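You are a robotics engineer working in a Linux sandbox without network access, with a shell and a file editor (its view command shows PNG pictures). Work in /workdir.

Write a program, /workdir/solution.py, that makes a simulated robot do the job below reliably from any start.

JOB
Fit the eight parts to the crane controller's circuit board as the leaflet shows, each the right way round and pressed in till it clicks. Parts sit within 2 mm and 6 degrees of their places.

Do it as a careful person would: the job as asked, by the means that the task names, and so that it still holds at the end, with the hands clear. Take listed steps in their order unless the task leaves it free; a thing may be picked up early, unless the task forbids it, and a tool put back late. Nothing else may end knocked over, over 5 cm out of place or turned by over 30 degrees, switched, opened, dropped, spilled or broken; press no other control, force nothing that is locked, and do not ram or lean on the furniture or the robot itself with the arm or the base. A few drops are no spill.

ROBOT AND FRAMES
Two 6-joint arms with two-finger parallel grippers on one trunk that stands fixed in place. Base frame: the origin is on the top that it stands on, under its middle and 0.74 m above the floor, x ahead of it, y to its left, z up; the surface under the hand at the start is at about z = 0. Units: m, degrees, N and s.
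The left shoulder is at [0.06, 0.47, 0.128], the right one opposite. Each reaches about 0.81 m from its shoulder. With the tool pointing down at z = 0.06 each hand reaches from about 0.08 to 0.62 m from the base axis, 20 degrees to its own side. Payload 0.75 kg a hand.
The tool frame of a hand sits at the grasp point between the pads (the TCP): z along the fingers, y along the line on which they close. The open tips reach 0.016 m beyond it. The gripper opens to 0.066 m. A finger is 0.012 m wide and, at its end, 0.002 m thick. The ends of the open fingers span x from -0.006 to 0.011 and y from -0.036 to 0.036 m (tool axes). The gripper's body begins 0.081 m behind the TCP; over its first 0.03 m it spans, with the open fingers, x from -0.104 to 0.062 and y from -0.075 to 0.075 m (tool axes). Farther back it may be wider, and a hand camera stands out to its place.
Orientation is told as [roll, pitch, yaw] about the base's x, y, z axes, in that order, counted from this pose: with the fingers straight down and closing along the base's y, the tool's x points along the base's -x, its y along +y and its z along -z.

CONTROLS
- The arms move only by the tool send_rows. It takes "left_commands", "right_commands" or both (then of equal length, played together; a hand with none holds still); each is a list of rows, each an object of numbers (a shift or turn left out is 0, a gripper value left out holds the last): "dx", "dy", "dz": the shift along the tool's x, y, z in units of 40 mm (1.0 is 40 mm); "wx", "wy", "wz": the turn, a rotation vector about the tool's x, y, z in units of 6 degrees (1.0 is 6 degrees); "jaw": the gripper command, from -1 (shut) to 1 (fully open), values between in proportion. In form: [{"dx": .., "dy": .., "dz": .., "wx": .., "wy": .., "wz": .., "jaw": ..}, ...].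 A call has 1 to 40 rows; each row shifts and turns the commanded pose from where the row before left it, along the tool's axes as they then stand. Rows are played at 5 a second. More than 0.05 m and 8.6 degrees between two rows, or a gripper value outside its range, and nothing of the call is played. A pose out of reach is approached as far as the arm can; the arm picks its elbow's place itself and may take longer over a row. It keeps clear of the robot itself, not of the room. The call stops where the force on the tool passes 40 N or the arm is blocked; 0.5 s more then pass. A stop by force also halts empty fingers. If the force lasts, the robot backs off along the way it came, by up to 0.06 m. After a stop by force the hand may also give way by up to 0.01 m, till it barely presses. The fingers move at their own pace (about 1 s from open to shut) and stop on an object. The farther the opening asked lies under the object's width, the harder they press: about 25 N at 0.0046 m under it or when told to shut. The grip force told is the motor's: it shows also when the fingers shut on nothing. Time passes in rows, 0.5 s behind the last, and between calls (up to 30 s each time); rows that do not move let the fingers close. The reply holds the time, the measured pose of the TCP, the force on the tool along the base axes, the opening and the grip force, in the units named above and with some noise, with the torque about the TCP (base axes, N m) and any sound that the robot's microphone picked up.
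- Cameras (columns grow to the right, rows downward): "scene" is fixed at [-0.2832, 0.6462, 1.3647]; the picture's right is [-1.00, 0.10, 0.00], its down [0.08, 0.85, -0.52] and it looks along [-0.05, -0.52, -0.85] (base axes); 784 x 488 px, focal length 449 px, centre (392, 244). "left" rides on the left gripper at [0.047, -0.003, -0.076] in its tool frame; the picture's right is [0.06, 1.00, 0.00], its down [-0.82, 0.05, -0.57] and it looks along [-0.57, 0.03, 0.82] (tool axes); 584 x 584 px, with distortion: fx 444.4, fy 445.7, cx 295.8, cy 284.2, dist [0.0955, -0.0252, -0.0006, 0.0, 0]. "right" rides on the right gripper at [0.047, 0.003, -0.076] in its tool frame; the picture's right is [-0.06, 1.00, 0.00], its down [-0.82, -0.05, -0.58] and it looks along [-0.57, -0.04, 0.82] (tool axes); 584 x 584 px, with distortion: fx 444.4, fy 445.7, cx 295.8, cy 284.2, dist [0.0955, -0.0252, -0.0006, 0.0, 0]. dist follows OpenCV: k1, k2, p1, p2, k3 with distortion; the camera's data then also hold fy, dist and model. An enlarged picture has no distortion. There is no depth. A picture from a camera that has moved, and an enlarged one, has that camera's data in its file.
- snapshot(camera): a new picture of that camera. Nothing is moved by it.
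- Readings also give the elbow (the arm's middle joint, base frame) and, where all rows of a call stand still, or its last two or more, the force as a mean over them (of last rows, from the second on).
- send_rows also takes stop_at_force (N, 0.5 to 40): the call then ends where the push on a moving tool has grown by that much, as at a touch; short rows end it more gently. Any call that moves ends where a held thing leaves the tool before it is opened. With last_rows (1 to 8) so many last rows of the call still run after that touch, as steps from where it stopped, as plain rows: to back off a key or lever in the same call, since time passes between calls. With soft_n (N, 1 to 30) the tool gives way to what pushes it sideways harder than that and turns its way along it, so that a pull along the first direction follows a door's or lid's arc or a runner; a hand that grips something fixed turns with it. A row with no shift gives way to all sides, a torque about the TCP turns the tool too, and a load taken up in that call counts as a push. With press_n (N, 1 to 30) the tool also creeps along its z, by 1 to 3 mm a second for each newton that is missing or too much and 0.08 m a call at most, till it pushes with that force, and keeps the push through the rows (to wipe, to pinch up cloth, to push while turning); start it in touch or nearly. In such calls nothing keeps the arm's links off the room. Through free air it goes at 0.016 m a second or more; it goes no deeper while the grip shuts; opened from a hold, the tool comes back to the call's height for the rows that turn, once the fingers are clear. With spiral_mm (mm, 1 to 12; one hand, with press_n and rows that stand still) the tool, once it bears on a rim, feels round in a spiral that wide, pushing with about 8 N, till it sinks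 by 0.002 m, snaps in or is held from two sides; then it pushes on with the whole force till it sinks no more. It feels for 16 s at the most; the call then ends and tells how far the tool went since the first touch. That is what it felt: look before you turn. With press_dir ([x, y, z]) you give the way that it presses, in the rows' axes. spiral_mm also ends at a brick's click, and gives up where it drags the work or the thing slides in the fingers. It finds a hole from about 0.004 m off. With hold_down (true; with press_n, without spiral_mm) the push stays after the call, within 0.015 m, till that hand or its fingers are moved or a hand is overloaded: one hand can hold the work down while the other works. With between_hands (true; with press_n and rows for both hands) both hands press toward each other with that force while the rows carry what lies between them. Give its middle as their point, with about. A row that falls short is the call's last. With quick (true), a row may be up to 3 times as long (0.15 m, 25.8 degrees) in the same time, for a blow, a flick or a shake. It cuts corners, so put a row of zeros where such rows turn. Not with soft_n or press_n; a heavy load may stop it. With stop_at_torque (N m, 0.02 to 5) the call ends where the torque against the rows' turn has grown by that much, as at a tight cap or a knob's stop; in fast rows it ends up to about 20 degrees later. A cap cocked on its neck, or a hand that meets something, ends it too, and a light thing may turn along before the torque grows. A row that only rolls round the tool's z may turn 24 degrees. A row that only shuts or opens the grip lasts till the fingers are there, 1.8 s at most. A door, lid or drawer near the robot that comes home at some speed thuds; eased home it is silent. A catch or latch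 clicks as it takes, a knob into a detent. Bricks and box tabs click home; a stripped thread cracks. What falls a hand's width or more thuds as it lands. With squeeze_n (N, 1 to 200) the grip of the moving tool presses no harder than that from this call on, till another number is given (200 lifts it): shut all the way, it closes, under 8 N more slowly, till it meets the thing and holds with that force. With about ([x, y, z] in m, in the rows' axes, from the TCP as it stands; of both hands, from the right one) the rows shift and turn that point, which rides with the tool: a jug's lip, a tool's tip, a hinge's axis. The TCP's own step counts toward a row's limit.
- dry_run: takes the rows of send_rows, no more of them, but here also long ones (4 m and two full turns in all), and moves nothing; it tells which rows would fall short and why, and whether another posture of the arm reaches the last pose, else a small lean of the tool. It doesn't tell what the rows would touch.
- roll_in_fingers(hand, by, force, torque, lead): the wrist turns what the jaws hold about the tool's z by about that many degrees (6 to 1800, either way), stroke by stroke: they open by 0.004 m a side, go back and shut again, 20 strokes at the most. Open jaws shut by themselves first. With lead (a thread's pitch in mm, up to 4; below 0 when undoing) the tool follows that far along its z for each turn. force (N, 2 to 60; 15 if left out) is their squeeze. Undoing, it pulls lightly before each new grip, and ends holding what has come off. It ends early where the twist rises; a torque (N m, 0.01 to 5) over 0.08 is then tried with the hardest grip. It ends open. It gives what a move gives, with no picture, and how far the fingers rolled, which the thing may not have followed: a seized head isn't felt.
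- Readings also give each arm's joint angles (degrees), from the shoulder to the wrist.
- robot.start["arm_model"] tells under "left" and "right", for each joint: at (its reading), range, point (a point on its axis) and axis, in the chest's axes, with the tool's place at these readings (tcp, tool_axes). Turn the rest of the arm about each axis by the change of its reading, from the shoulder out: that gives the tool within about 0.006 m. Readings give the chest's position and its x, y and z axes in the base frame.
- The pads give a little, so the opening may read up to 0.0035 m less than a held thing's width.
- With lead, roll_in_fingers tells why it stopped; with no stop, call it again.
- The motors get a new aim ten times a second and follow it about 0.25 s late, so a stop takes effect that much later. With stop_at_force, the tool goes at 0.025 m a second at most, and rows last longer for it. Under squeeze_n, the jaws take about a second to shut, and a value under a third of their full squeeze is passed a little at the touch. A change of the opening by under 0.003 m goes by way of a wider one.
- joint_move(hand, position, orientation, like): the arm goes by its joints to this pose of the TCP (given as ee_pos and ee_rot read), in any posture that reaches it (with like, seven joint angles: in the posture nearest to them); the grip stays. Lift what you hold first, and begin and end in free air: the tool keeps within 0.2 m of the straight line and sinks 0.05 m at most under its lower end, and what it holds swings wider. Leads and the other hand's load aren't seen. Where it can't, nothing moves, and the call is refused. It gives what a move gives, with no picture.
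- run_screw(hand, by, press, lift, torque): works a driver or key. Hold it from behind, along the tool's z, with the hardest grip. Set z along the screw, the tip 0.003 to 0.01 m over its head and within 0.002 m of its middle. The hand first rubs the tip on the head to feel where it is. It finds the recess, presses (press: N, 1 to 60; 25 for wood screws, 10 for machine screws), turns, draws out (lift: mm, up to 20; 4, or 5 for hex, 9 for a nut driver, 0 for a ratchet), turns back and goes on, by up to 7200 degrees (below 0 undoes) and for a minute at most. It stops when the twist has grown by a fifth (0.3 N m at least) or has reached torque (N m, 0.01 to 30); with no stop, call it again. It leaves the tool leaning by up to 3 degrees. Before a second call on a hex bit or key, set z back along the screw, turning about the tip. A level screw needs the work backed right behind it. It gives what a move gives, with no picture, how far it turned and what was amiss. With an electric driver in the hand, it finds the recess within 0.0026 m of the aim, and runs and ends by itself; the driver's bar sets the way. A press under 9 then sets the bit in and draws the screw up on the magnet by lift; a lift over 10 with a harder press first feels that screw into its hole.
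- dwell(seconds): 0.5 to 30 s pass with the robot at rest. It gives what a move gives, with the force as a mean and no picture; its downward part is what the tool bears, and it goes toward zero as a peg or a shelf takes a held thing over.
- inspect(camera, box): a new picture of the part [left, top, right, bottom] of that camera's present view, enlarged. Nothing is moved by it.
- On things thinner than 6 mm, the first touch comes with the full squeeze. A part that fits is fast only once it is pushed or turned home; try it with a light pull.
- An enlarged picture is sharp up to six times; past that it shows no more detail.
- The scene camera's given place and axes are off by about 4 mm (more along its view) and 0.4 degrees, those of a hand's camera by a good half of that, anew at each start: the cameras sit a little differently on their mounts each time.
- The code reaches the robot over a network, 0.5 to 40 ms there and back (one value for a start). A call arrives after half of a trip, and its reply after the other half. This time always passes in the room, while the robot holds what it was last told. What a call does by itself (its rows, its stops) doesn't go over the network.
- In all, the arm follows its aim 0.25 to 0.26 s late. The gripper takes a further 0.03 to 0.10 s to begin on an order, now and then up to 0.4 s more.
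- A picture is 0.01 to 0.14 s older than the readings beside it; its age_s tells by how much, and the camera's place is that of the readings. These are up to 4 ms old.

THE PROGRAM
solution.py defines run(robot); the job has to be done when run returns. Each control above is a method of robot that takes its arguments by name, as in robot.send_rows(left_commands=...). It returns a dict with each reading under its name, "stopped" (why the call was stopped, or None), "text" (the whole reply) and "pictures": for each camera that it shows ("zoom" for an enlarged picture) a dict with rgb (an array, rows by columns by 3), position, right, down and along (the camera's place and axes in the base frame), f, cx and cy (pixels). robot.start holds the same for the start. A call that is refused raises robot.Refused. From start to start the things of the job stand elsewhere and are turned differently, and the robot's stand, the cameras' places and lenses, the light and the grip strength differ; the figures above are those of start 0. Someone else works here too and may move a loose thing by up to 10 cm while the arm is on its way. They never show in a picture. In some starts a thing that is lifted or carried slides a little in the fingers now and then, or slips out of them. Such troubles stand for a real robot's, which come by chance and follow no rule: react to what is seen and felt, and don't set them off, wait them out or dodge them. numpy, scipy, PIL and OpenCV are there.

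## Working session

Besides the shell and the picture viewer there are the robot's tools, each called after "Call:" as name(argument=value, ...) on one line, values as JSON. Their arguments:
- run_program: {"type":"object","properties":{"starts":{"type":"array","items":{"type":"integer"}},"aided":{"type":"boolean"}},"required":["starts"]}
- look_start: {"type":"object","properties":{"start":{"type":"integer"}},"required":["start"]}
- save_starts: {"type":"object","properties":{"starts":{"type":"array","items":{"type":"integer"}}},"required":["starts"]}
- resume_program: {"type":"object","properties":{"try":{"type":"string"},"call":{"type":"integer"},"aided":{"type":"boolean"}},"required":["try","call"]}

Start 0 reads:
time: 0.0
left_ee_pos: [0.3412, 0.0893, 0.2211]
left_ee_rot: [1.0, 0.8, -0.2]
left_ft_force: [0.2, 0.7, 0.1]
left_moment: [0.04, 0.0, 0.01]
left_gripper_width: 0.0658
left_grip_force: 0.1
left_joint angles: [53.5, 25.2, 0.0, 55.9, 0.1, 100.3, 53.2]
left_elbow: [0.1714, 0.3223, 0.3738]
right_ee_pos: [0.3195, -0.1483, 0.2223]
right_ee_rot: [-0.9, 0.8, 0.4]
right_ft_force: [-1.1, -0.1, -0.2]
right_moment: [-0.04, 0.01, 0.02]
right_gripper_width: 0.066
right_grip_force: 0.0
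right_joint angles: [51.1, 11.4, 0.0, 76.4, 0.0, 93.5, 50.7]
right_elbow: [0.1357, -0.3779, 0.4113]
chest position: [0.0001, -0.0001, 0.1281]
chest axes: [[1.0, 0.0004, 0.0], [-0.0004, 1.0, 0.0], [0.0, 0.0, 1.0]]
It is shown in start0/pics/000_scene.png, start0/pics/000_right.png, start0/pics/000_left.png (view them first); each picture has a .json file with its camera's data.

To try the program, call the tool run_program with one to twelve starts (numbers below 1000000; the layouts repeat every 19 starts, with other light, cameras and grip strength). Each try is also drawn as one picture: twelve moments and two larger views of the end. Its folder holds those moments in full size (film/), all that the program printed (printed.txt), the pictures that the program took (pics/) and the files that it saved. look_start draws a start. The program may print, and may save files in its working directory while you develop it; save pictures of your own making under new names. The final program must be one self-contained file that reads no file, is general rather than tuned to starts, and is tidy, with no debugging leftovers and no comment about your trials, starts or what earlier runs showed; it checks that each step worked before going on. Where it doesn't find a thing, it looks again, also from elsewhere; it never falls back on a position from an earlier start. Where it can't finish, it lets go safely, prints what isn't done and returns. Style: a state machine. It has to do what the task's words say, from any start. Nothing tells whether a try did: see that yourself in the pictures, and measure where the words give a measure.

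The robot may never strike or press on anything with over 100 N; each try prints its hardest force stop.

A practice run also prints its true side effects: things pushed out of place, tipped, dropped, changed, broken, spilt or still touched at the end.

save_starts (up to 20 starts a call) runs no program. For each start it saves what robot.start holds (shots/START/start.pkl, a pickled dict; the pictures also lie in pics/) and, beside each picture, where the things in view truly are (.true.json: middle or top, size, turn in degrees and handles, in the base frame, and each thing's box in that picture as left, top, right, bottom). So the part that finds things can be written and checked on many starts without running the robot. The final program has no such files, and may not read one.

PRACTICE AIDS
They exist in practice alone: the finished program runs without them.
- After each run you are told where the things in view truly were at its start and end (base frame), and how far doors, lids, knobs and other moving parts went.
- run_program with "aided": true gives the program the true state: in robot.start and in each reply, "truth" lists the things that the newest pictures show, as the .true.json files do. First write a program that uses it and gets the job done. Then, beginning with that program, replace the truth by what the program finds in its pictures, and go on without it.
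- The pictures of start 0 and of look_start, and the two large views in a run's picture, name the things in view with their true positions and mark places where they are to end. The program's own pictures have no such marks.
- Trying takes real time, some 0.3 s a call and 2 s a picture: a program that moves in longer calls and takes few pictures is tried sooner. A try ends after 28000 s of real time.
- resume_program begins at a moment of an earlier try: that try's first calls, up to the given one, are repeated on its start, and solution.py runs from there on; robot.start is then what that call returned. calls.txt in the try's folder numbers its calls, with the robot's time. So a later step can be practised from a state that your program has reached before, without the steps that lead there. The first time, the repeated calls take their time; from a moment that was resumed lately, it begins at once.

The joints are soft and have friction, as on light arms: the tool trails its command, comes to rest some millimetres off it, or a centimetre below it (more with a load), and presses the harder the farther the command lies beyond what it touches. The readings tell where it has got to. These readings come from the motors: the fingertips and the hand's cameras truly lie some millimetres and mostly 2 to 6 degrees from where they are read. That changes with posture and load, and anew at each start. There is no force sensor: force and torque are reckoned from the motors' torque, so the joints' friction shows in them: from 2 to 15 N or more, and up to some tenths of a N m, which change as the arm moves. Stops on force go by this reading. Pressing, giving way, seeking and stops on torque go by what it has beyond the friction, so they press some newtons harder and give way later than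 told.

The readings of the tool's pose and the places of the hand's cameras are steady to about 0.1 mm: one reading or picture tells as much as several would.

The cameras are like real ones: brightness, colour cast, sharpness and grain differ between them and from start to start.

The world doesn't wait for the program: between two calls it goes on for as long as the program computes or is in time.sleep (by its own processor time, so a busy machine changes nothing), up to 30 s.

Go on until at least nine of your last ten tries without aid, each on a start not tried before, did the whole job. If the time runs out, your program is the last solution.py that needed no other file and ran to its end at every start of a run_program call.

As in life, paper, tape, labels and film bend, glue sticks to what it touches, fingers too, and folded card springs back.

```bash
cd /workdir && ls -laR . | head -50 && cat start0/pics/*.json && nproc && free -g && python3 -c "import cv2, scipy, numpy; print(cv2.__version__, scipy.__version__, numpy.__version__)"
```

```text
.:
total 16
drwxr-xr-x  4 agent agent 4096 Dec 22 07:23 .
drwxr-xr-x 22 root  root  4096 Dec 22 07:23 ..
drwxr-xr-x  2 agent agent 4096 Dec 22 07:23 pics
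drwxr-xr-x  3 agent agent 4096 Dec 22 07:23 start0

./pics:
total 8
drwxr-xr-x 2 agent agent 4096 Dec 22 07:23 .
drwxr-xr-x 4 agent agent 4096 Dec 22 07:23 ..

./start0:
total 12
drwxr-xr-x 3 agent agent 4096 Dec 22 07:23 .
drwxr-xr-x 4 agent agent 4096 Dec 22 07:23 ..
drwxr-xr-x 2 agent agent 4096 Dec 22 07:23 pics

./start0/pics:
total 1348
drwxr-xr-x 2 agent agent   4096 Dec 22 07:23 .
drwxr-xr-x 3 agent agent   4096 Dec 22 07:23 ..
-rw-r--r-- 1 agent agent    273 Jan  1  1970 000_left.json
-rw-r--r-- 1 agent agent 400177 Jan  1  1970 000_left.png
-rw-r--r-- 1 agent agent    274 Jan  1  1970 000_right.json
-rw-r--r-- 1 agent agent 410421 Jan  1  1970 000_right.png
-rw-r--r-- 1 agent agent    198 Jan  1  1970 000_scene.json
-rw-r--r-- 1 agent agent 543278 Jan  1  1970 000_scene.png
{"position": [0.2952, 0.0857, 0.2969], "right": [-0.0558, 0.9983, 0.0198], "down": [0.8252, 0.035, 0.5638], "along": [0.5621, 0.0478, -0.8257], "f": 444.4, "cx": 295.8, "cy": 284.2, "fy": 445.7, "dist": [0.0955, -0.0252, -0.0006, 0.0, 0], "model": "radial", "age_s": 0.018}{"position": [0.2734, -0.145, 0.298], "right": [0.0524, 0.9985, -0.0163], "down": [0.8246, -0.0341, 0.5646], "along": [0.5632, -0.043, -0.8252], "f": 444.4, "cx": 295.8, "cy": 284.2, "fy": 445.7, "dist": [0.0955, -0.0252, -0.0006, 0.0, 0], "model": "radial", "age_s": 0.046}{"position": [-0.2832, 0.6462, 1.3647], "right": [-0.9952, 0.0975, 0.0], "down": [0.083, 0.8475, -0.5242], "along": [-0.0511, -0.5217, -0.8516], "f": 448.9, "cx": 392.0, "cy": 244.0, "age_s": 0.085}2
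               total        used        free      shared  buff/cache   available
Mem:               3           0           3           0           0           3
Swap:              0           0           0
4.12.0 1.16.1 2.3.5
```

View /workdir/start0/pics/000_scene.png

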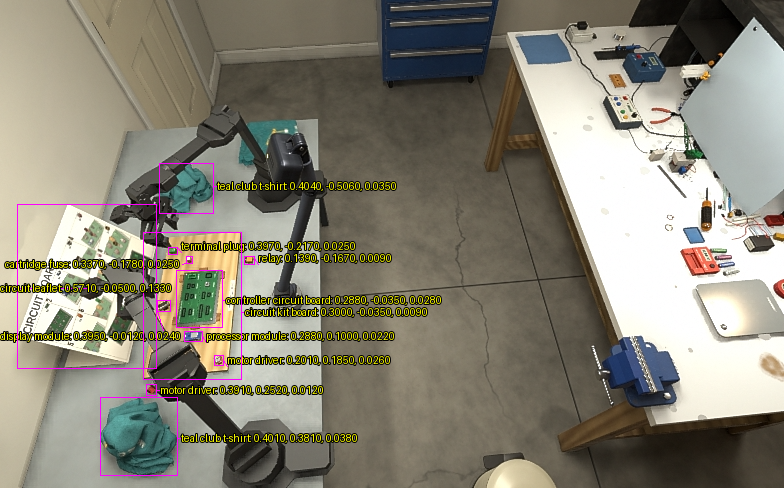

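View /workdir/start0/pics/000_right.png

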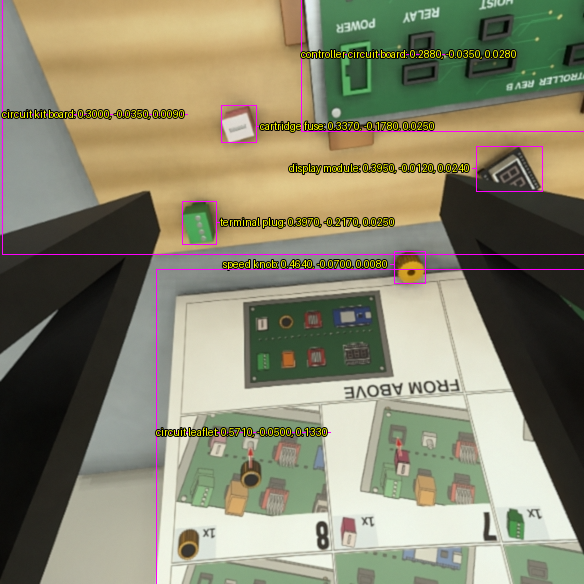

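View /workdir/start0/pics/000_left.png

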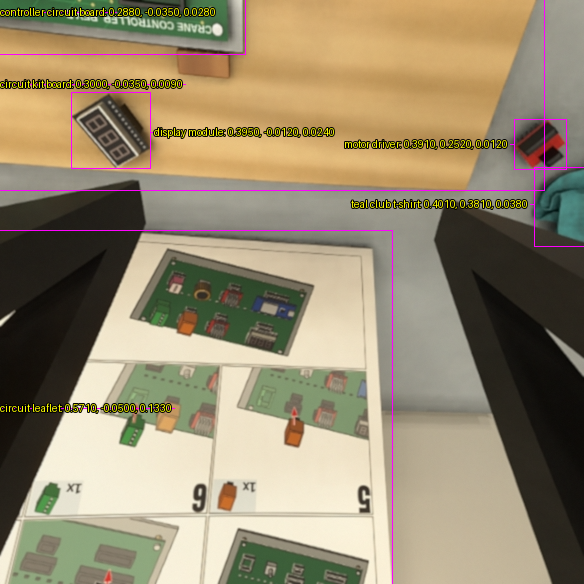

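Call:
save_starts(starts=[0,1,2,3,4,5,6,7,8,9,10,11,12,13,14,15,16,17,18])

```text
shots/0: start.pkl, pics/000_scene.true.json, pics/000_right.true.json, pics/000_left.true.json
shots/1: start.pkl, pics/000_scene.true.json, pics/000_right.true.json, pics/000_left.true.json
shots/2: start.pkl, pics/000_scene.true.json, pics/000_right.true.json, pics/000_left.true.json
shots/3: start.pkl, pics/000_scene.true.json, pics/000_right.true.json, pics/000_left.true.json
shots/4: start.pkl, pics/000_scene.true.json, pics/000_right.true.json, pics/000_left.true.json
shots/5: start.pkl, pics/000_scene.true.json, pics/000_right.true.json, pics/000_left.true.json
shots/6: start.pkl, pics/000_scene.true.json, pics/000_right.true.json, pics/000_left.true.json
shots/7: start.pkl, pics/000_scene.true.json, pics/000_right.true.json, pics/000_left.true.json
shots/8: start.pkl, pics/000_scene.true.json, pics/000_right.true.json, pics/000_left.true.json
shots/9: start.pkl, pics/000_scene.true.json, pics/000_right.true.json, pics/000_left.true.json
shots/10: start.pkl, pics/000_scene.true.json, pics/000_right.true.json, pics/000_left.true.json
shots/11: start.pkl, pics/000_scene.true.json, pics/000_right.true.json, pics/000_left.true.json
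shots/12: start.pkl, pics/000_scene.true.json, pics/000_right.true.json, pics/000_left.true.json
shots/13: start.pkl, pics/000_scene.true.json, pics/000_right.true.json, pics/000_left.true.json
shots/14: start.pkl, pics/000_scene.true.json, pics/000_right.true.json, pics/000_left.true.json
shots/15: start.pkl, pics/000_scene.true.json, pics/000_right.true.json, pics/000_left.true.json
shots/16: start.pkl, pics/000_scene.true.json, pics/000_right.true.json, pics/000_left.true.json
shots/17: start.pkl, pics/000_scene.true.json, pics/000_right.true.json, pics/000_left.true.json
shots/18: start.pkl, pics/000_scene.true.json, pics/000_right.true.json, pics/000_left.true.json
```

```bash
cd /workdir && ls -la shots/0 shots/0/pics && cat shots/0/pics/000_scene.true.json && echo && cat shots/0/pics/000_right.true.json && python3 -c "
import pickle
d=pickle.load(open('shots/0/start.pkl','rb'))
for k,v in d.items():
    if k=='pictures':
        for c,p in v.items():
            print(c,{a:(b if a!='rgb' else b.shape) for a,b in p.items()})
    else: print(k,':',v)
"
```

```text
shots/0:
total 3136
drwxr-xr-x  3 agent agent    4096 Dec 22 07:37 .
drwxr-xr-x 21 agent agent    4096 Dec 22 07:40 ..
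drwxr-xr-x  2 agent agent    4096 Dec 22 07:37 pics
-rw-r--r--  1 agent agent 3198952 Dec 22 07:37 start.pkl

shots/0/pics:
total 1376
drwxr-xr-x 2 agent agent   4096 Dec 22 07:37 .
drwxr-xr-x 3 agent agent   4096 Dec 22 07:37 ..
-rw-r--r-- 1 agent agent    273 Jan  1  1970 000_left.json
-rw-r--r-- 1 agent agent 409718 Jan  1  1970 000_left.png
-rw-r--r-- 1 agent agent   2496 Jan  1  1970 000_left.true.json
-rw-r--r-- 1 agent agent    274 Jan  1  1970 000_right.json
-rw-r--r-- 1 agent agent 416386 Jan  1  1970 000_right.png
-rw-r--r-- 1 agent agent   2526 Jan  1  1970 000_right.true.json
-rw-r--r-- 1 agent agent    198 Jan  1  1970 000_scene.json
-rw-r--r-- 1 agent agent 541380 Jan  1  1970 000_scene.png
-rw-r--r-- 1 agent agent   2672 Jan  1  1970 000_scene.true.json
{"time_s": 0.0, "things": [{"name": "processor module", "centre": [0.288, 0.1, 0.022], "size": [0.052, 0.026, 0.016], "yaw": -180.0, "tilt": 0, "foot_top_z": [0.014, 0.03], "box": [184, 331, 202, 341]}, {"name": "display module", "centre": [0.395, -0.012, 0.024], "size": [0.034, 0.026, 0.02], "yaw": -148.0, "tilt": 0, "foot_top_z": [0.014, 0.034], "box": [157, 300, 170, 311]}, {"name": "motor driver", "centre": [0.201, 0.185, 0.026], "size": [0.022, 0.022, 0.024], "yaw": -158.0, "tilt": 0, "foot_top_z": [0.014, 0.038], "box": [214, 355, 223, 365]}, {"name": "motor driver", "centre": [0.391, 0.252, 0.012], "size": [0.022, 0.022, 0.024], "yaw": -38.0, "tilt": 180, "foot_top_z": [0.0, 0.024], "box": [146, 384, 156, 395]}, {"name": "relay", "centre": [0.139, -0.167, 0.009], "size": [0.017, 0.021, 0.027], "yaw": 41.0, "tilt": 90, "foot_top_z": [0.0, 0.017], "box": [244, 256, 254, 264]}, {"name": "terminal plug", "centre": [0.397, -0.217, 0.025], "size": [0.016, 0.022, 0.022], "yaw": -90.0, "tilt": 0, "foot_top_z":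 [0.014, 0.036], "box": [168, 247, 177, 254]}, {"name": "cartridge fuse", "centre": [0.337, -0.178, 0.025], "size": [0.013, 0.016, 0.022], "yaw": -172.0, "tilt": 0, "foot_top_z": [0.014, 0.036], "box": [186, 256, 192, 263]}, {"name": "speed knob", "centre": [0.464, -0.07, 0.008], "size": [0.02, 0.02, 0.015], "yaw": -21.0, "tilt": 180, "foot_top_z": [0.0, 0.015]}, {"name": "controller circuit board", "centre": [0.288, -0.035, 0.028], "size": [0.196, 0.124, 0.029], "yaw": -90.0, "tilt": 0, "foot_top_z": [0.014, 0.042], "box": [176, 270, 222, 327]}, {"name": "circuit kit board", "centre": [0.3, -0.035, 0.009], "size": [0.5, 0.25, 0.018], "yaw": -90.0, "tilt": 0, "foot_top_z": [0.0, 0.019], "box": [143, 232, 241, 379]}, {"name": "circuit leaflet", "centre": [0.571, -0.05, 0.133], "size": [0.42, 0.193, 0.265], "yaw": -91.0, "tilt": 0, "foot_top_z": [0.0, 0.265], "box": [17, 204, 156, 368]}, {"name": "teal club t-shirt", "centre": [0.401, 0.381, 0.038], "corners": [[0.299, 0.452, 0.007], [0.422, 0.271, 0.011], [0.5, 0.31, 0.009], [0.377, 0.478, 0.007]], "top_z": 0.137, "own_corners": [[0.319, 0.394, 0.002], [0.411, 0.408, 0.002], [0.42, 0.281, 0.001], [0.345, 0.457, 0.002]], "lies_open": 0.16, "neck": [0.491, 0.322, 0.001], "box": [100, 397, 177, 475]}, {"name": "teal club t-shirt", "centre": [0.404, -0.506, 0.035], "corners": [[0.297, -0.476, 0.002], [0.429, -0.598, 0.045], [0.493, -0.49, 0.011], [0.433, -0.392, 0.011]], "top_z": 0.091, "own_corners": [[0.431, -0.55, 0.001], [0.393, -0.51, 0.001], [0.429, -0.396, 0.001], [0.438, -0.477, 0.001]], "lies_open": 0.16, "neck": [0.423, -0.483, 0.066], "box": [159, 163, 213, 213]}]}
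{"time_s": 0.0, "things": [{"name": "processor module", "centre": [0.288, 0.1, 0.022], "size": [0.052, 0.026, 0.016], "yaw": -180.0, "tilt": 0, "foot_top_z": [0.014, 0.03]}, {"name": "display module", "centre": [0.395, -0.012, 0.024], "size": [0.034, 0.026, 0.02], "yaw": -148.0, "tilt": 0, "foot_top_z": [0.014, 0.034], "box": [476, 146, 542, 191]}, {"name": "motor driver", "centre": [0.201, 0.185, 0.026], "size": [0.022, 0.022, 0.024], "yaw": -158.0, "tilt": 0, "foot_top_z": [0.014, 0.038]}, {"name": "motor driver", "centre": [0.391, 0.252, 0.012], "size": [0.022, 0.022, 0.024], "yaw": -38.0, "tilt": 180, "foot_top_z": [0.0, 0.024]}, {"name": "relay", "centre": [0.139, -0.167, 0.009], "size": [0.017, 0.021, 0.027], "yaw": 41.0, "tilt": 90, "foot_top_z": [0.0, 0.017]}, {"name": "terminal plug", "centre": [0.397, -0.217, 0.025], "size": [0.016, 0.022, 0.022], "yaw": -90.0, "tilt": 0, "foot_top_z": [0.014, 0.036], "box": [182, 201, 216, 244]}, {"name": "cartridge fuse", "centre": [0.337, -0.178, 0.025], "size": [0.013, 0.016, 0.022], "yaw": -172.0, "tilt": 0, "foot_top_z": [0.014, 0.036], "box": [221, 105, 256, 142]}, {"name": "speed knob", "centre": [0.464, -0.07, 0.008], "size": [0.02, 0.02, 0.015], "yaw": -21.0, "tilt": 180, "foot_top_z": [0.0, 0.015], "box": [394, 251, 425, 283]}, {"name": "controller circuit board", "centre": [0.288, -0.035, 0.028], "size": [0.196, 0.124, 0.029], "yaw": -90.0, "tilt": 0, "foot_top_z": [0.014, 0.042], "box": [301, -25, 604, 131]}, {"name": "circuit kit board", "centre": [0.3, -0.035, 0.009], "size": [0.5, 0.25, 0.018], "yaw": -90.0, "tilt": 0, "foot_top_z": [0.0, 0.019], "box": [2, -25, 604, 254]}, {"name": "circuit leaflet", "centre": [0.571, -0.05, 0.133], "size": [0.42, 0.193, 0.265], "yaw": -91.0, "tilt": 0, "foot_top_z": [0.0, 0.265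], "box": [156, 269, 603, 592]}, {"name": "teal club t-shirt", "centre": [0.401, 0.381, 0.038], "corners": [[0.299, 0.452, 0.007], [0.422, 0.271, 0.011], [0.5, 0.31, 0.009], [0.377, 0.478, 0.007]], "top_z": 0.137, "own_corners": [[0.319, 0.394, 0.002], [0.411, 0.408, 0.002], [0.42, 0.281, 0.001], [0.345, 0.457, 0.002]], "lies_open": 0.16, "neck": [0.491, 0.322, 0.001]}, {"name": "teal club t-shirt", "centre": [0.404, -0.506, 0.035], "corners": [[0.297, -0.476, 0.002], [0.429, -0.598, 0.045], [0.493, -0.49, 0.011], [0.433, -0.392, 0.011]], "top_z": 0.091, "own_corners": [[0.431, -0.55, 0.001], [0.393, -0.51, 0.001], [0.429, -0.396, 0.001], [0.438, -0.477, 0.001]], "lies_open": 0.16, "neck": [0.423, -0.483, 0.066]}]}stopped : None
text : time: 0.0
left_ee_pos: [0.3412, 0.0893, 0.2211]
left_ee_rot: [1.0, 0.8, -0.2]
left_ft_force: [0.2, 0.7, 0.1]
left_moment: [0.04, 0.0, 0.01]
left_gripper_width: 0.0658
left_grip_force: 0.1
left_joint angles: [53.5, 25.2, 0.0, 55.9, 0.1, 100.3, 53.2]
left_elbow: [0.1714, 0.3223, 0.3738]
right_ee_pos: [0.3195, -0.1483, 0.2223]
right_ee_rot: [-0.9, 0.8, 0.4]
right_ft_force: [-1.1, -0.1, -0.2]
right_moment: [-0.04, 0.01, 0.02]
right_gripper_width: 0.066
right_grip_force: 0.0
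right_joint angles: [51.1, 11.4, 0.0, 76.4, 0.0, 93.5, 50.7]
right_elbow: [0.1357, -0.3779, 0.4113]
chest position: [0.0001, -0.0001, 0.1281]
chest axes: [[1.0, 0.0004, 0.0], [-0.0004, 1.0, 0.0], [0.0, 0.0, 1.0]]
time : 0.0
left_ee_pos : [0.3412, 0.0893, 0.2211]
left_ee_rot : [1.0, 0.8, -0.2]
left_ft_force : [0.2, 0.7, 0.1]
left_moment : [0.04, 0.0, 0.01]
left_gripper_width : 0.0658
left_grip_force : 0.1
left_joint angles : [53.5, 25.2, 0.0, 55.9, 0.1, 100.3, 53.2]
left_elbow : [0.1714, 0.3223, 0.3738]
right_ee_pos : [0.3195, -0.1483, 0.2223]
right_ee_rot : [-0.9, 0.8, 0.4]
right_ft_force : [-1.1, -0.1, -0.2]
right_moment : [-0.04, 0.01, 0.02]
right_gripper_width : 0.066
right_grip_force : 0.0
right_joint angles : [51.1, 11.4, 0.0, 76.4, 0.0, 93.5, 50.7]
right_elbow : [0.1357, -0.3779, 0.4113]
chest position : [0.0001, -0.0001, 0.1281]
chest axes : [[1.0, 0.0004, 0.0], [-0.0004, 1.0, 0.0], [0.0, 0.0, 1.0]]
scene {'position': array([-0.2832,  0.6462,  1.3647]), 'right': array([-0.9952,  0.0975,  0.    ]), 'down': array([ 0.083 ,  0.8475, -0.5242]), 'along': array([-0.0511, -0.5217, -0.8516]), 'f': 448.9, 'cx': 392.0, 'cy': 244.0, 'age_s': 0.085, 'rgb': (488, 784, 3)}
right {'position': array([ 0.2734, -0.145 ,  0.298 ]), 'right': array([ 0.0524,  0.9985, -0.0163]), 'down': array([ 0.8246, -0.0341,  0.5646]), 'along': array([ 0.5632, -0.043 , -0.8252]), 'f': 444.4, 'cx': 295.8, 'cy': 284.2, 'fy': 445.7, 'dist': array([ 0.0955, -0.0252, -0.0006,  0.    ,  0.    ]), 'model': 'radial', 'age_s': 0.046, 'rgb': (584, 584, 3)}
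left {'position': array([0.2952, 0.0857, 0.2969]), 'right': array([-0.0558,  0.9983,  0.0198]), 'down': array([0.8252, 0.035 , 0.5638]), 'along': array([ 0.5621,  0.0478, -0.8257]), 'f': 444.4, 'cx': 295.8, 'cy': 284.2, 'fy': 445.7, 'dist': array([ 0.0955, -0.0252, -0.0006,  0.    ,  0.    ]), 'model': 'radial', 'age_s': 0.018, 'rgb': (584, 584, 3)}
arm_model : {'left': {'at': [53.51, 25.19, 0.0, 55.87, 0.1, 100.29, 53.22], 'range': [[-175.0, 175.0], [-104.0, 70.0], [0.0, 0.0], [2.0, 178.0], [-175.0, 175.0], [-105.0, 126.0], [-175.0, 175.0]], 'point': [[0.06, 0.47, -0.048], [0.06, 0.47, 0.0], [0.06, 0.47, 0.0], [0.168, 0.324, 0.2461], [0.2855, 0.1652, 0.2772], [0.3442, 0.0857, 0.2927], [0.3426, 0.0876, 0.188]], 'axis': [[0.0, 0.0, -1.0], [0.804, 0.5946, 0.0], [0.0, 0.0, 0.0], [0.804, 0.5946, 0.0], [-0.5874, 0.7942, -0.1553], [0.8042, 0.5944, -0.0018], [0.0155, -0.0179, 0.9997]], 'slides': [False, False, False, False, False, False, False], 'tcp': [0.3412, 0.0893, 0.0931], 'tool_axes': [[-0.9999, 0.0044, 0.0148], [0.0047, 0.9998, 0.0179], [-0.0147, 0.0179, -0.9997]]}, 'right': {'at': [51.09, 11.4, 0.0, 76.39, 0.04, 93.46, 50.68], 'range': [[-175.0, 175.0], [-104.0, 70.0], [0.0, 0.0], [2.0, 178.0], [-175.0, 175.0], [-105.0, 126.0], [-175.0, 175.0]], 'point': [[0.06, -0.47, -0.048], [0.06, -0.47, 0.0], [0.06, -0.47, 0.0], [0.1339, -0.3784, 0.2823], [0.2594, -0.2229, 0.2901], [0.3222, -0.1452, 0.2939], [0.3207, -0.1469, 0.1892]], 'axis': [[0.0, 0.0, 1.0], [-0.7781, 0.6281, 0.0], [0.0, 0.0, 0.0], [-0.7781, 0.6281, 0.0], [0.6276, 0.7776, 0.0385], [-0.7782, 0.6281, 0.0007], [-0.0142, -0.0166, -0.9998]], 'slides': [False, False, False, False, False, False, False], 'tcp': [0.3194, -0.1485, 0.0942], 'tool_axes': [[-0.9999, -0.0064, 0.0135], [-0.0066, 0.9998, -0.0165], [-0.0134, -0.0166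, -0.9998]]}}
```

```bash
cd /workdir && python3 -c "
import json,pickle
for s in range(19):
    d=json.load(open(f'shots/{s}/pics/000_scene.true.json'))
    st=pickle.load(open(f'shots/{s}/start.pkl','rb'))
    print('== start',s, st['left_ee_pos'],st['right_ee_pos'],st['chest position'], st['chest axes'][0], st['pictures']['scene']['position'])
    for t in d['things']:
        if 'size' in t: print('   %-26s'%t['name'],t['centre'],t['size'],t['yaw'],t['tilt'],t['foot_top_z'], 'box' in t)
        else: print('   %-26s'%t['name'],t['centre'],t.get('top_z'))
"
```

```text
== start 0 [0.3412, 0.0893, 0.2211] [0.3195, -0.1483, 0.2223] [0.0001, -0.0001, 0.1281] [1.0, 0.0004, 0.0] [-0.2832  0.6462  1.3647]
   processor module           [0.288, 0.1, 0.022] [0.052, 0.026, 0.016] -180.0 0 [0.014, 0.03] True
   display module             [0.395, -0.012, 0.024] [0.034, 0.026, 0.02] -148.0 0 [0.014, 0.034] True
   motor driver               [0.201, 0.185, 0.026] [0.022, 0.022, 0.024] -158.0 0 [0.014, 0.038] True
   motor driver               [0.391, 0.252, 0.012] [0.022, 0.022, 0.024] -38.0 180 [0.0, 0.024] True
   relay                      [0.139, -0.167, 0.009] [0.017, 0.021, 0.027] 41.0 90 [0.0, 0.017] True
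   terminal plug              [0.397, -0.217, 0.025] [0.016, 0.022, 0.022] -90.0 0 [0.014, 0.036] True
   cartridge fuse             [0.337, -0.178, 0.025] [0.013, 0.016, 0.022] -172.0 0 [0.014, 0.036] True
   speed knob                 [0.464, -0.07, 0.008] [0.02, 0.02, 0.015] -21.0 180 [0.0, 0.015] False
   controller circuit board   [0.288, -0.035, 0.028] [0.196, 0.124, 0.029] -90.0 0 [0.014, 0.042] True
   circuit kit board          [0.3, -0.035, 0.009] [0.5, 0.25, 0.018] -90.0 0 [0.0, 0.019] True
   circuit leaflet            [0.571, -0.05, 0.133] [0.42, 0.193, 0.265] -91.0 0 [0.0, 0.265] True
   teal club t-shirt          [0.401, 0.381, 0.038] 0.137
   teal club t-shirt          [0.404, -0.506, 0.035] 0.091
== start 1 [0.321, 0.1472, 0.222] [0.2724, -0.0926, 0.2723] [0.0002, 0.0001, 0.1279] [1.0, 0.0004, 0.0] [-0.9738  0.596   1.3627]
   processor module           [0.36, 0.0, 0.008] [0.052, 0.026, 0.016] -68.0 180 [0.0, 0.016] True
   display module             [0.034, 0.169, 0.01] [0.034, 0.026, 0.02] 38.0 0 [0.0, 0.02] True
   motor driver               [0.154, 0.241, 0.012] [0.022, 0.022, 0.024] -169.0 0 [0.0, 0.024] True
   motor driver               [0.213, 0.213, 0.026] [0.022, 0.022, 0.024] 122.0 0 [0.014, 0.038] True
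   relay                      [0.301, -0.215, 0.027] [0.017, 0.021, 0.027] 177.0 0 [0.014, 0.041] True
   terminal plug              [0.264, -0.197, 0.025] [0.016, 0.022, 0.022] 52.0 0 [0.014, 0.036] True
   speed knob                 [0.337, -0.077, 0.01] [0.02, 0.02, 0.015] -85.0 90 [-0.003, 0.022] False
   controller circuit board   [0.188, -0.035, 0.028] [0.196, 0.124, 0.029] -90.0 0 [0.014, 0.042] True
   circuit leaflet            [0.479, -0.036, 0.133] [0.42, 0.193, 0.265] -91.0 0 [0.0, 0.265] True
   circuit kit board          [0.2, -0.035, 0.009] [0.5, 0.25, 0.018] -90.0 0 [0.0, 0.019] True
   teal club t-shirt          [0.301, 0.381, 0.038] 0.137
== start 2 [0.3411, 0.0916, 0.249] [0.3293, -0.1242, 0.2223] [0.0001, 0.0002, 0.128] [1.0, 0.0, 0.0] [-0.7502 -1.3397  1.2109]
   processor module           [0.154, 0.052, 0.022] [0.052, 0.026, 0.016] 14.0 0 [0.014, 0.03] True
   motor driver               [0.195, 0.198, 0.012] [0.022, 0.022, 0.024] -4.0 0 [0.0, 0.024] True
   motor driver               [0.245, 0.152, 0.026] [0.022, 0.022, 0.024] 153.0 0 [0.014, 0.038] True
   relay                      [0.31, -0.224, 0.027] [0.017, 0.021, 0.027] 121.0 0 [0.014, 0.041] False
   terminal plug              [0.33, -0.308, 0.025] [0.016, 0.022, 0.022] -136.0 0 [0.014, 0.036] True
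   cartridge fuse             [0.354, -0.007, 0.025] [0.013, 0.016, 0.022] -50.0 0 [0.014, 0.036] False
   speed knob                 [0.103, -0.23, 0.008] [0.02, 0.02, 0.015] 166.0 0 [0.0, 0.015] True
   controller circuit board   [0.238, -0.085, 0.028] [0.196, 0.124, 0.029] -90.0 0 [0.014, 0.042] True
   circuit kit board          [0.25, -0.085, 0.009] [0.5, 0.25, 0.018] -90.0 0 [0.0, 0.019] True
   circuit leaflet            [0.524, -0.037, 0.133] [0.42, 0.193, 0.265] -89.0 0 [0.0, 0.265] True
   teal club t-shirt          [0.351, 0.331, 0.038] 0.137
== start 3 [0.2852, 0.0421, 0.2594] [0.2924, -0.1991, 0.289] [0.0001, 0.0, 0.1279] [1.0, 0.0004, 0.0] [-0.0855  0.0064  0.6585]
   processor module           [0.406, 0.067, 0.022] [0.052, 0.026, 0.016] -21.0 0 [0.014, 0.03] True
   display module             [0.415, 0.234, 0.011] [0.034, 0.026, 0.02] 117.0 6 [-0.001, 0.023] True
   motor driver               [0.4, 0.018, 0.026] [0.022, 0.022, 0.024] -177.0 0 [0.014, 0.038] True
   motor driver               [0.467, -0.122, 0.011] [0.022, 0.022, 0.024] 67.0 109 [-0.004, 0.025] True
   relay                      [0.359, -0.221, 0.027] [0.017, 0.021, 0.027] 156.0 0 [0.014, 0.041] True
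   terminal plug              [0.253, -0.347, 0.011] [0.016, 0.022, 0.022] -109.0 0 [0.0, 0.022] True
   cartridge fuse             [0.165, -0.218, 0.011] [0.013, 0.016, 0.022] 87.0 0 [0.0, 0.022] True
   speed knob                 [0.194, -0.334, 0.008] [0.02, 0.02, 0.015] 61.0 0 [0.0, 0.015] True
   controller circuit board   [0.288, -0.035, 0.028] [0.196, 0.124, 0.029] -90.0 0 [0.014, 0.042] True
   circuit kit board          [0.3, -0.035, 0.009] [0.5, 0.25, 0.018] -90.0 0 [0.0, 0.019] True
   circuit leaflet            [0.576, -0.045, 0.133] [0.42, 0.193, 0.265] -90.0 0 [0.0, 0.265] True
   teal club t-shirt          [0.404, -0.506, 0.035] 0.091
   teal club t-shirt          [0.401, 0.381, 0.038] 0.137
== start 4 [0.3493, 0.0462, 0.2199] [0.2886, -0.3039, 0.3351] [-0.0, 0.0001, 0.1279] [1.0, 0.0, 0.0] [-0.9873  0.572   1.4062]
   processor module           [0.327, 0.238, 0.008] [0.052, 0.026, 0.016] -178.0 0 [0.0, 0.016] True
   display module             [0.091, 0.001, 0.024] [0.034, 0.026, 0.02] 70.0 0 [0.014, 0.034] True
   motor driver               [0.296, 0.048, 0.026] [0.022, 0.022, 0.024] 55.0 0 [0.014, 0.038] True
   motor driver               [0.082, -0.117, 0.026] [0.022, 0.022, 0.024] -39.0 0 [0.014, 0.038] True
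   relay                      [0.097, -0.314, 0.014] [0.017, 0.021, 0.027] -148.0 0 [0.0, 0.027] True
   terminal plug              [0.162, -0.28, 0.025] [0.016, 0.022, 0.022] 178.0 0 [0.014, 0.036] True
   circuit leaflet            [0.474, -0.035, 0.133] [0.42, 0.193, 0.265] -90.0 0 [0.0, 0.265] True
   controller circuit board   [0.188, -0.035, 0.028] [0.196, 0.124, 0.029] -90.0 0 [0.014, 0.042] True
   circuit kit board          [0.2, -0.035, 0.009] [0.5, 0.25, 0.018] -90.0 0 [0.0, 0.019] True
   teal club t-shirt          [0.304, -0.507, 0.035] 0.091
   teal club t-shirt          [0.301, 0.381, 0.038] 0.137
== start 5 [0.35, 0.0419, 0.2204] [0.3685, -0.1962, 0.2226] [0.0001, 0.0, 0.1281] [1.0, 0.0, 0.0] [-1.5131 -1.0929  1.0311]
   processor module           [0.3, -0.062, 0.022] [0.052, 0.026, 0.016] -8.0 0 [0.014, 0.03] True
   display module             [0.357, 0.23, 0.01] [0.034, 0.026, 0.02] 132.0 0 [0.0, 0.02] True
   motor driver               [0.341, 0.002, 0.012] [0.022, 0.022, 0.024] -173.0 0 [0.0, 0.024] False
   relay                      [0.282, -0.193, 0.027] [0.017, 0.021, 0.027] -149.0 0 [0.014, 0.041] True
   circuit leaflet            [0.476, -0.073, 0.133] [0.42, 0.193, 0.265] -92.0 0 [0.0, 0.265] True
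   controller circuit board   [0.188, -0.035, 0.028] [0.196, 0.124, 0.029] -90.0 0 [0.014, 0.042] True
   circuit kit board          [0.2, -0.035, 0.009] [0.5, 0.25, 0.018] -90.0 0 [0.0, 0.019] True
   teal club t-shirt          [0.304, -0.507, 0.035] 0.091
   teal club t-shirt          [0.301, 0.381, 0.038] 0.137
== start 6 [0.3404, 0.0918, 0.2213] [0.3321, -0.254, 0.2777] [0.0, 0.0, 0.1279] [1.0, 0.0004, 0.0] [-1.0426 -1.7777  1.0846]
   processor module           [0.251, 0.184, 0.009] [0.052, 0.026, 0.016] -47.0 4 [0.0, 0.019] True
   display module             [0.178, 0.091, 0.024] [0.034, 0.026, 0.02] 31.0 0 [0.014, 0.034] True
   motor driver               [0.193, -0.084, 0.026] [0.022, 0.022, 0.024] 26.0 0 [0.014, 0.038] True
   motor driver               [0.414, 0.105, 0.026] [0.022, 0.022, 0.024] 33.0 0 [0.014, 0.038] True
   terminal plug              [0.263, -0.353, 0.011] [0.016, 0.022, 0.022] -158.0 0 [0.0, 0.022] True
   cartridge fuse             [0.271, 0.037, 0.025] [0.013, 0.016, 0.022] 75.0 0 [0.014, 0.036] True
   speed knob                 [0.195, 0.032, 0.021] [0.02, 0.02, 0.015] -173.0 0 [0.014, 0.029] True
   controller circuit board   [0.288, -0.085, 0.028] [0.196, 0.124, 0.029] -90.0 0 [0.014, 0.042] True
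   circuit leaflet            [0.552, -0.039, 0.133] [0.42, 0.193, 0.265] -90.0 0 [0.0, 0.265] True
   circuit kit board          [0.3, -0.085, 0.009] [0.5, 0.25, 0.018] -90.0 0 [0.0, 0.019] True
   teal club t-shirt          [0.401, 0.331, 0.038] 0.137
   teal club t-shirt          [0.404, -0.556, 0.035] 0.091
== start 7 [0.2869, 0.0149, 0.2208] [0.365, -0.3418, 0.2991] [0.0002, -0.0001, 0.128] [1.0, 0.0004, 0.0] [-1.485  -2.125   1.0928]
   processor module           [0.143, 0.05, 0.022] [0.052, 0.026, 0.016] -21.0 0 [0.014, 0.03] True
   display module             [0.192, 0.227, 0.01] [0.034, 0.026, 0.02] -37.0 180 [0.0, 0.02] True
   motor driver               [0.353, 0.198, 0.011] [0.022, 0.022, 0.024] -154.0 109 [-0.004, 0.025] False
   motor driver               [0.359, 0.017, 0.011] [0.022, 0.022, 0.024] 146.0 109 [-0.004, 0.025] False
   terminal plug              [0.086, -0.085, 0.025] [0.016, 0.022, 0.022] 60.0 0 [0.014, 0.036] True
   cartridge fuse             [0.15, -0.212, 0.025] [0.013, 0.016, 0.022] 95.0 0 [0.014, 0.036] True
   controller circuit board   [0.188, -0.085, 0.028] [0.196, 0.124, 0.029] -90.0 0 [0.014, 0.042] True
   circuit kit board          [0.2, -0.085, 0.009] [0.5, 0.25, 0.018] -90.0 0 [0.0, 0.019] True
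   circuit leaflet            [0.478, -0.111, 0.133] [0.42, 0.193, 0.265] -90.0 0 [0.0, 0.265] True
   teal club t-shirt          [0.304, -0.556, 0.035] 0.091
   teal club t-shirt          [0.301, 0.331, 0.038] 0.137
== start 8 [0.2985, 0.191, 0.2692] [0.2765, -0.0797, 0.2731] [-0.0, 0.0, 0.128] [1.0, 0.0, 0.0] [-1.3161  0.5734  1.242 ]
   processor module           [0.314, 0.128, 0.022] [0.052, 0.026, 0.016] 71.0 0 [0.014, 0.03] True
   display module             [0.128, 0.251, 0.01] [0.034, 0.026, 0.02] 65.0 180 [0.0, 0.02] True
   motor driver               [0.094, 0.065, 0.026] [0.022, 0.022, 0.024] -151.0 0 [0.014, 0.038] True
   motor driver               [0.355, 0.22, 0.012] [0.022, 0.022, 0.024] -92.0 0 [0.0, 0.024] True
   relay                      [0.037, 0.116, 0.009] [0.017, 0.021, 0.027] 24.0 90 [0.0, 0.017] True
   terminal plug              [0.306, -0.184, 0.025] [0.016, 0.022, 0.022] -39.0 0 [0.014, 0.036] False
   controller circuit board   [0.188, -0.035, 0.028] [0.196, 0.124, 0.029] -90.0 0 [0.014, 0.042] True
   circuit leaflet            [0.481, -0.056, 0.133] [0.42, 0.193, 0.265] -90.0 0 [0.0, 0.265] True
   circuit kit board          [0.2, -0.035, 0.009] [0.5, 0.25, 0.018] -90.0 0 [0.0, 0.019] True
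   teal club t-shirt          [0.301, 0.381, 0.038] 0.137
== start 9 [0.3486, 0.0528, 0.2204] [0.3259, -0.2618, 0.27] [0.0002, -0.0, 0.128] [1.0, 0.0004, 0.0] [-1.329   0.6634  0.9968]
   processor module           [0.413, -0.017, 0.022] [0.052, 0.026, 0.016] -66.0 0 [0.014, 0.03] True
   display module             [0.145, -0.117, 0.017] [0.034, 0.026, 0.02] -165.0 101 [-0.001, 0.036] True
   motor driver               [0.157, 0.149, 0.012] [0.022, 0.022, 0.024] 130.0 0 [0.0, 0.024] True
   motor driver               [0.387, -0.106, 0.026] [0.022, 0.022, 0.024] 128.0 0 [0.014, 0.038] True
   relay                      [0.196, -0.164, 0.027] [0.017, 0.021, 0.027] -79.0 0 [0.014, 0.041] True
   terminal plug              [0.187, -0.017, 0.025] [0.016, 0.022, 0.022] -175.0 0 [0.014, 0.036] True
   speed knob                 [0.332, -0.3, 0.008] [0.02, 0.02, 0.015] -127.0 0 [0.0, 0.015] False
   controller circuit board   [0.288, -0.035, 0.028] [0.196, 0.124, 0.029] -90.0 0 [0.014, 0.042] True
   circuit kit board          [0.3, -0.035, 0.009] [0.5, 0.25, 0.018] -90.0 0 [0.0, 0.019] True
   circuit leaflet            [0.568, -0.059, 0.133] [0.42, 0.193, 0.265] -93.0 0 [0.0, 0.265] True
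   teal club t-shirt          [0.404, -0.506, 0.035] 0.091
   teal club t-shirt          [0.401, 0.381, 0.038] 0.137
== start 10 [0.2869, 0.0158, 0.2206] [0.3705, -0.3306, 0.2793] [0.0001, -0.0001, 0.1281] [1.0, 0.0, 0.0] [-1.0129  0.638   1.3279]
   processor module           [0.087, 0.238, 0.008] [0.052, 0.026, 0.016] 180.0 0 [0.0, 0.016] True
   display module             [0.306, 0.255, 0.01] [0.034, 0.026, 0.02] 178.0 180 [0.0, 0.02] True
   motor driver               [0.342, 0.09, 0.012] [0.022, 0.022, 0.024] -72.0 0 [0.0, 0.024] True
   motor driver               [0.09, 0.099, 0.026] [0.022, 0.022, 0.024] 156.0 0 [0.014, 0.038] True
   relay                      [0.194, -0.349, 0.014] [0.017, 0.021, 0.027] 125.0 0 [0.0, 0.027] True
   terminal plug              [0.304, -0.134, 0.025] [0.016, 0.022, 0.022] 142.0 0 [0.014, 0.036] True
   speed knob                 [0.299, 0.081, 0.021] [0.02, 0.02, 0.015] 36.0 0 [0.014, 0.029] True
   circuit leaflet            [0.47, -0.035, 0.133] [0.42, 0.193, 0.265] -90.0 0 [0.0, 0.265] True
   controller circuit board   [0.188, -0.035, 0.028] [0.196, 0.124, 0.029] -90.0 0 [0.014, 0.042] True
   circuit kit board          [0.2, -0.035, 0.009] [0.5, 0.25, 0.018] -90.0 0 [0.0, 0.019] True
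   teal club t-shirt          [0.304, -0.507, 0.035] 0.091
   teal club t-shirt          [0.301, 0.381, 0.038] 0.137
== start 11 [0.3201, 0.1502, 0.2611] [0.3134, -0.1627, 0.223] [0.0001, -0.0, 0.128] [1.0, 0.0004, 0.0] [-1.7561 -1.3324  1.1059]
   display module             [0.277, 0.179, 0.024] [0.034, 0.026, 0.02] -80.0 0 [0.014, 0.034] True
   motor driver               [0.083, 0.121, 0.026] [0.022, 0.022, 0.024] 146.0 0 [0.014, 0.038] True
   motor driver               [0.098, -0.087, 0.026] [0.022, 0.022, 0.024] -136.0 0 [0.014, 0.038] True
   relay                      [0.28, -0.262, 0.027] [0.017, 0.021, 0.027] 102.0 0 [0.014, 0.041] True
   terminal plug              [0.034, -0.179, 0.011] [0.016, 0.022, 0.022] -151.0 0 [0.0, 0.022] True
   cartridge fuse             [0.339, 0.027, 0.011] [0.013, 0.016, 0.022] 171.0 0 [0.0, 0.022] False
   speed knob                 [0.22, -0.32, 0.008] [0.02, 0.02, 0.015] 128.0 180 [0.0, 0.015] True
   circuit leaflet            [0.471, -0.046, 0.133] [0.42, 0.193, 0.265] -91.0 0 [0.0, 0.265] True
   controller circuit board   [0.188, -0.035, 0.028] [0.196, 0.124, 0.029] -90.0 0 [0.014, 0.042] True
   circuit kit board          [0.2, -0.035, 0.009] [0.5, 0.25, 0.018] -90.0 0 [0.0, 0.019] True
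   teal club t-shirt          [0.301, 0.381, 0.038] 0.137
   teal club t-shirt          [0.304, -0.506, 0.035] 0.091
== start 12 [0.2878, 0.0268, 0.2657] [0.3779, -0.3127, 0.248] [-0.0001, -0.0, 0.1281] [1.0, 0.0, 0.0] [-1.4335  0.5496  1.1068]
   processor module           [0.319, -0.104, 0.022] [0.052, 0.026, 0.016] 16.0 0 [0.014, 0.03] True
   display module             [0.112, 0.156, 0.024] [0.034, 0.026, 0.02] 102.0 0 [0.014, 0.034] True
   motor driver               [0.233, 0.134, 0.026] [0.022, 0.022, 0.024] -66.0 0 [0.014, 0.038] True
   motor driver               [0.359, 0.118, 0.012] [0.022, 0.022, 0.024] -128.0 180 [0.0, 0.024] True
   relay                      [0.163, -0.364, 0.014] [0.017, 0.021, 0.027] 166.0 0 [0.0, 0.027] True
   terminal plug              [0.291, -0.171, 0.025] [0.016, 0.022, 0.022] 14.0 0 [0.014, 0.036] True
   cartridge fuse             [0.249, 0.05, 0.025] [0.013, 0.016, 0.022] 64.0 0 [0.014, 0.036] False
   circuit leaflet            [0.463, -0.066, 0.133] [0.42, 0.193, 0.265] -91.0 0 [0.0, 0.265] True
   controller circuit board   [0.188, -0.085, 0.028] [0.196, 0.124, 0.029] -90.0 0 [0.014, 0.042] True
   circuit kit board          [0.2, -0.085, 0.009] [0.5, 0.25, 0.018] -90.0 0 [0.0, 0.019] True
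   teal club t-shirt          [0.304, -0.557, 0.035] 0.091
   teal club t-shirt          [0.301, 0.331, 0.038] 0.137
== start 13 [0.3106, 0.1703, 0.2802] [0.276, -0.0826, 0.2777] [0.0001, -0.0002, 0.128] [1.0, 0.0004, 0.0] [-1.0384 -1.07    1.2803]
   display module             [0.459, 0.148, 0.01] [0.034, 0.026, 0.02] 10.0 0 [0.0, 0.02] True
   motor driver               [0.264, 0.258, 0.012] [0.022, 0.022, 0.024] 119.0 0 [0.0, 0.024] False
   motor driver               [0.327, 0.164, 0.026] [0.022, 0.022, 0.024] 142.0 0 [0.014, 0.038] True
   relay                      [0.192, -0.303, 0.014] [0.017, 0.021, 0.027] 40.0 0 [0.0, 0.027] True
   terminal plug              [0.291, -0.166, 0.025] [0.016, 0.022, 0.022] -16.0 0 [0.014, 0.036] True
   cartridge fuse             [0.386, -0.022, 0.025] [0.013, 0.016, 0.022] 124.0 0 [0.014, 0.036] False
   controller circuit board   [0.288, -0.035, 0.028] [0.196, 0.124, 0.029] -90.0 0 [0.014, 0.042] True
   circuit kit board          [0.3, -0.035, 0.009] [0.5, 0.25, 0.018] -90.0 0 [0.0, 0.019] True
   teal club t-shirt          [0.401, 0.381, 0.038] 0.137
   circuit leaflet            [0.571, 0.019, 0.133] [0.42, 0.193, 0.265] -90.0 0 [0.0, 0.265] True
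== start 14 [0.3452, 0.0697, 0.2211] [0.3133, -0.2769, 0.2471] [0.0002, 0.0, 0.1281] [1.0, 0.0, 0.0] [-0.7276 -1.5143  1.4426]
   processor module           [0.161, 0.128, 0.013] [0.052, 0.026, 0.016] 89.0 90 [0.0, 0.026] True
   display module             [0.464, 0.075, 0.018] [0.034, 0.026, 0.02] -171.0 135 [-0.001, 0.037] False
   motor driver               [0.207, 0.267, 0.011] [0.022, 0.022, 0.024] -176.0 109 [-0.004, 0.025] True
   motor driver               [0.441, 0.178, 0.012] [0.022, 0.022, 0.024] -108.0 0 [0.0, 0.024] True
   relay                      [0.132, -0.282, 0.014] [0.017, 0.021, 0.027] 23.0 0 [0.0, 0.027] True
   terminal plug              [0.197, -0.132, 0.025] [0.016, 0.022, 0.022] -84.0 0 [0.014, 0.036] True
   cartridge fuse             [0.247, -0.302, 0.011] [0.013, 0.016, 0.022] -17.0 0 [0.0, 0.022] True
   speed knob                 [0.364, -0.181, 0.021] [0.02, 0.02, 0.015] -41.0 0 [0.014, 0.029] True
   controller circuit board   [0.288, -0.035, 0.028] [0.196, 0.124, 0.029] -90.0 0 [0.014, 0.042] True
   circuit kit board          [0.3, -0.035, 0.009] [0.5, 0.25, 0.018] -90.0 0 [0.0, 0.019] True
   circuit leaflet            [0.573, -0.027, 0.133] [0.42, 0.193, 0.265] -88.0 0 [0.0, 0.265] True
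   teal club t-shirt          [0.404, -0.507, 0.035] 0.091
   teal club t-shirt          [0.401, 0.381, 0.038] 0.137
== start 15 [0.3493, 0.0475, 0.2204] [0.319, -0.2705, 0.2642] [0.0001, -0.0001, 0.1279] [1.0, 0.0004, 0.0] [-1.4953 -1.6076  1.0926]
   display module             [0.311, -0.087, 0.024] [0.034, 0.026, 0.02] -153.0 0 [0.014, 0.034] True
   motor driver               [0.285, -0.034, 0.026] [0.022, 0.022, 0.024] 65.0 0 [0.014, 0.038] True
   motor driver               [0.059, 0.168, 0.011] [0.022, 0.022, 0.024] -128.0 109 [-0.004, 0.025] True
   relay                      [0.166, -0.225, 0.027] [0.017, 0.021, 0.027] -77.0 0 [0.014, 0.041] True
   terminal plug              [0.303, -0.192, 0.025] [0.016, 0.022, 0.022] -165.0 0 [0.014, 0.036] True
   speed knob                 [0.283, 0.026, 0.021] [0.02, 0.02, 0.015] -14.0 0 [0.014, 0.029] True
   circuit leaflet            [0.46, -0.067, 0.133] [0.42, 0.193, 0.265] -92.0 0 [0.0, 0.265] True
   controller circuit board   [0.188, -0.085, 0.028] [0.196, 0.124, 0.029] -90.0 0 [0.014, 0.042] True
   circuit kit board          [0.2, -0.085, 0.009] [0.5, 0.25, 0.018] -90.0 0 [0.0, 0.019] True
   teal club t-shirt          [0.301, 0.331, 0.038] 0.137
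   teal club t-shirt          [0.304, -0.556, 0.035] 0.091
== start 16 [0.2726, 0.2265, 0.3028] [0.3367, -0.1003, 0.2212] [-0.0002, -0.0, 0.1281] [1.0, 0.0004, 0.0] [-0.5821 -1.0985  1.3796]
   processor module           [0.178, 0.25, 0.008] [0.052, 0.026, 0.016] -148.0 0 [0.0, 0.016] True
   display module             [0.355, -0.019, 0.024] [0.034, 0.026, 0.02] -38.0 0 [0.014, 0.034] True
   motor driver               [0.266, 0.259, 0.011] [0.022, 0.022, 0.024] 42.0 109 [-0.004, 0.025] True
   motor driver               [0.148, 0.092, 0.026] [0.022, 0.022, 0.024] -152.0 0 [0.014, 0.038] True
   relay                      [0.253, -0.219, 0.027] [0.017, 0.021, 0.027] -103.0 0 [0.014, 0.041] True
   terminal plug              [0.133, -0.25, 0.025] [0.016, 0.022, 0.022] 18.0 0 [0.014, 0.036] True
   cartridge fuse             [0.132, -0.008, 0.025] [0.013, 0.016, 0.022] 37.0 0 [0.014, 0.036] True
   speed knob                 [0.336, -0.163, 0.021] [0.02, 0.02, 0.015] 133.0 0 [0.014, 0.029] False
   controller circuit board   [0.238, -0.035, 0.028] [0.196, 0.124, 0.029] -90.0 0 [0.014, 0.042] True
   circuit kit board          [0.25, -0.035, 0.009] [0.5, 0.25, 0.018] -90.0 0 [0.0, 0.019] True
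   circuit leaflet            [0.513, 0.001, 0.133] [0.42, 0.193, 0.265] -90.0 0 [0.0, 0.265] True
   teal club t-shirt          [0.351, 0.381, 0.038] 0.137
   teal club t-shirt          [0.354, -0.506, 0.035] 0.091
== start 17 [0.3344, 0.1133, 0.2418] [0.3296, -0.124, 0.2218] [0.0001, 0.0001, 0.128] [1.0, 0.0004, 0.0] [-0.8868 -1.1779  1.2735]
   processor module           [0.435, 0.055, 0.014] [0.052, 0.026, 0.016] -107.0 40 [-0.001, 0.028] True
   display module             [0.397, 0.227, 0.011] [0.034, 0.026, 0.02] -75.0 5 [0.0, 0.023] True
   motor driver               [0.132, 0.162, 0.012] [0.022, 0.022, 0.024] -171.0 180 [0.0, 0.024] True
   motor driver               [0.303, 0.188, 0.026] [0.022, 0.022, 0.024] -131.0 0 [0.014, 0.038] True
   relay                      [0.2, -0.065, 0.027] [0.017, 0.021, 0.027] 68.0 0 [0.014, 0.041] True
   terminal plug              [0.2, -0.01, 0.025] [0.016, 0.022, 0.022] -94.0 0 [0.014, 0.036] True
   cartridge fuse             [0.369, -0.181, 0.025] [0.013, 0.016, 0.022] 130.0 0 [0.014, 0.036] False
   speed knob                 [0.356, -0.268, 0.021] [0.02, 0.02, 0.015] 132.0 0 [0.014, 0.029] False
   controller circuit board   [0.288, -0.035, 0.028] [0.196, 0.124, 0.029] -90.0 0 [0.014, 0.042] True
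   circuit kit board          [0.3, -0.035, 0.009] [0.5, 0.25, 0.018] -90.0 0 [0.0, 0.019] True
   circuit leaflet            [0.58, 0.008, 0.133] [0.42, 0.193, 0.265] -89.0 0 [0.0, 0.265] True
   teal club t-shirt          [0.401, 0.381, 0.038] 0.137
   teal club t-shirt          [0.404, -0.506, 0.035] 0.091
== start 18 [0.3216, 0.1457, 0.2223] [0.3127, -0.1653, 0.2841] [0.0001, 0.0, 0.128] [1.0, 0.0004, 0.0] [-1.3651  0.6074  1.5359]
   processor module           [0.429, -0.089, 0.014] [0.052, 0.026, 0.016] 70.0 40 [-0.001, 0.028] True
   display module             [0.265, 0.161, 0.024] [0.034, 0.026, 0.02] 177.0 0 [0.014, 0.034] True
   motor driver               [0.303, 0.202, 0.026] [0.022, 0.022, 0.024] 60.0 0 [0.014, 0.038] True
   motor driver               [0.458, 0.079, 0.011] [0.022, 0.022, 0.024] -168.0 109 [-0.004, 0.025] True
   relay                      [0.138, -0.254, 0.014] [0.017, 0.021, 0.027] 57.0 0 [0.0, 0.027] True
   terminal plug              [0.268, -0.156, 0.025] [0.016, 0.022, 0.022] -179.0 0 [0.014, 0.036] False
   cartridge fuse             [0.21, 0.122, 0.025] [0.013, 0.016, 0.022] -47.0 0 [0.014, 0.036] True
   speed knob                 [0.14, -0.179, 0.008] [0.02, 0.02, 0.015] 8.0 0 [0.0, 0.015] True
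   controller circuit board   [0.288, -0.035, 0.028] [0.196, 0.124, 0.029] -90.0 0 [0.014, 0.042] True
   circuit kit board          [0.3, -0.035, 0.009] [0.5, 0.25, 0.018] -90.0 0 [0.0, 0.019] True
   teal club t-shirt          [0.401, 0.381, 0.038] 0.137
   circuit leaflet            [0.578, -0.105, 0.133] [0.42, 0.193, 0.265] -91.0 0 [0.0, 0.265] True
   teal club t-shirt          [0.404, -0.506, 0.035] 0.091
```

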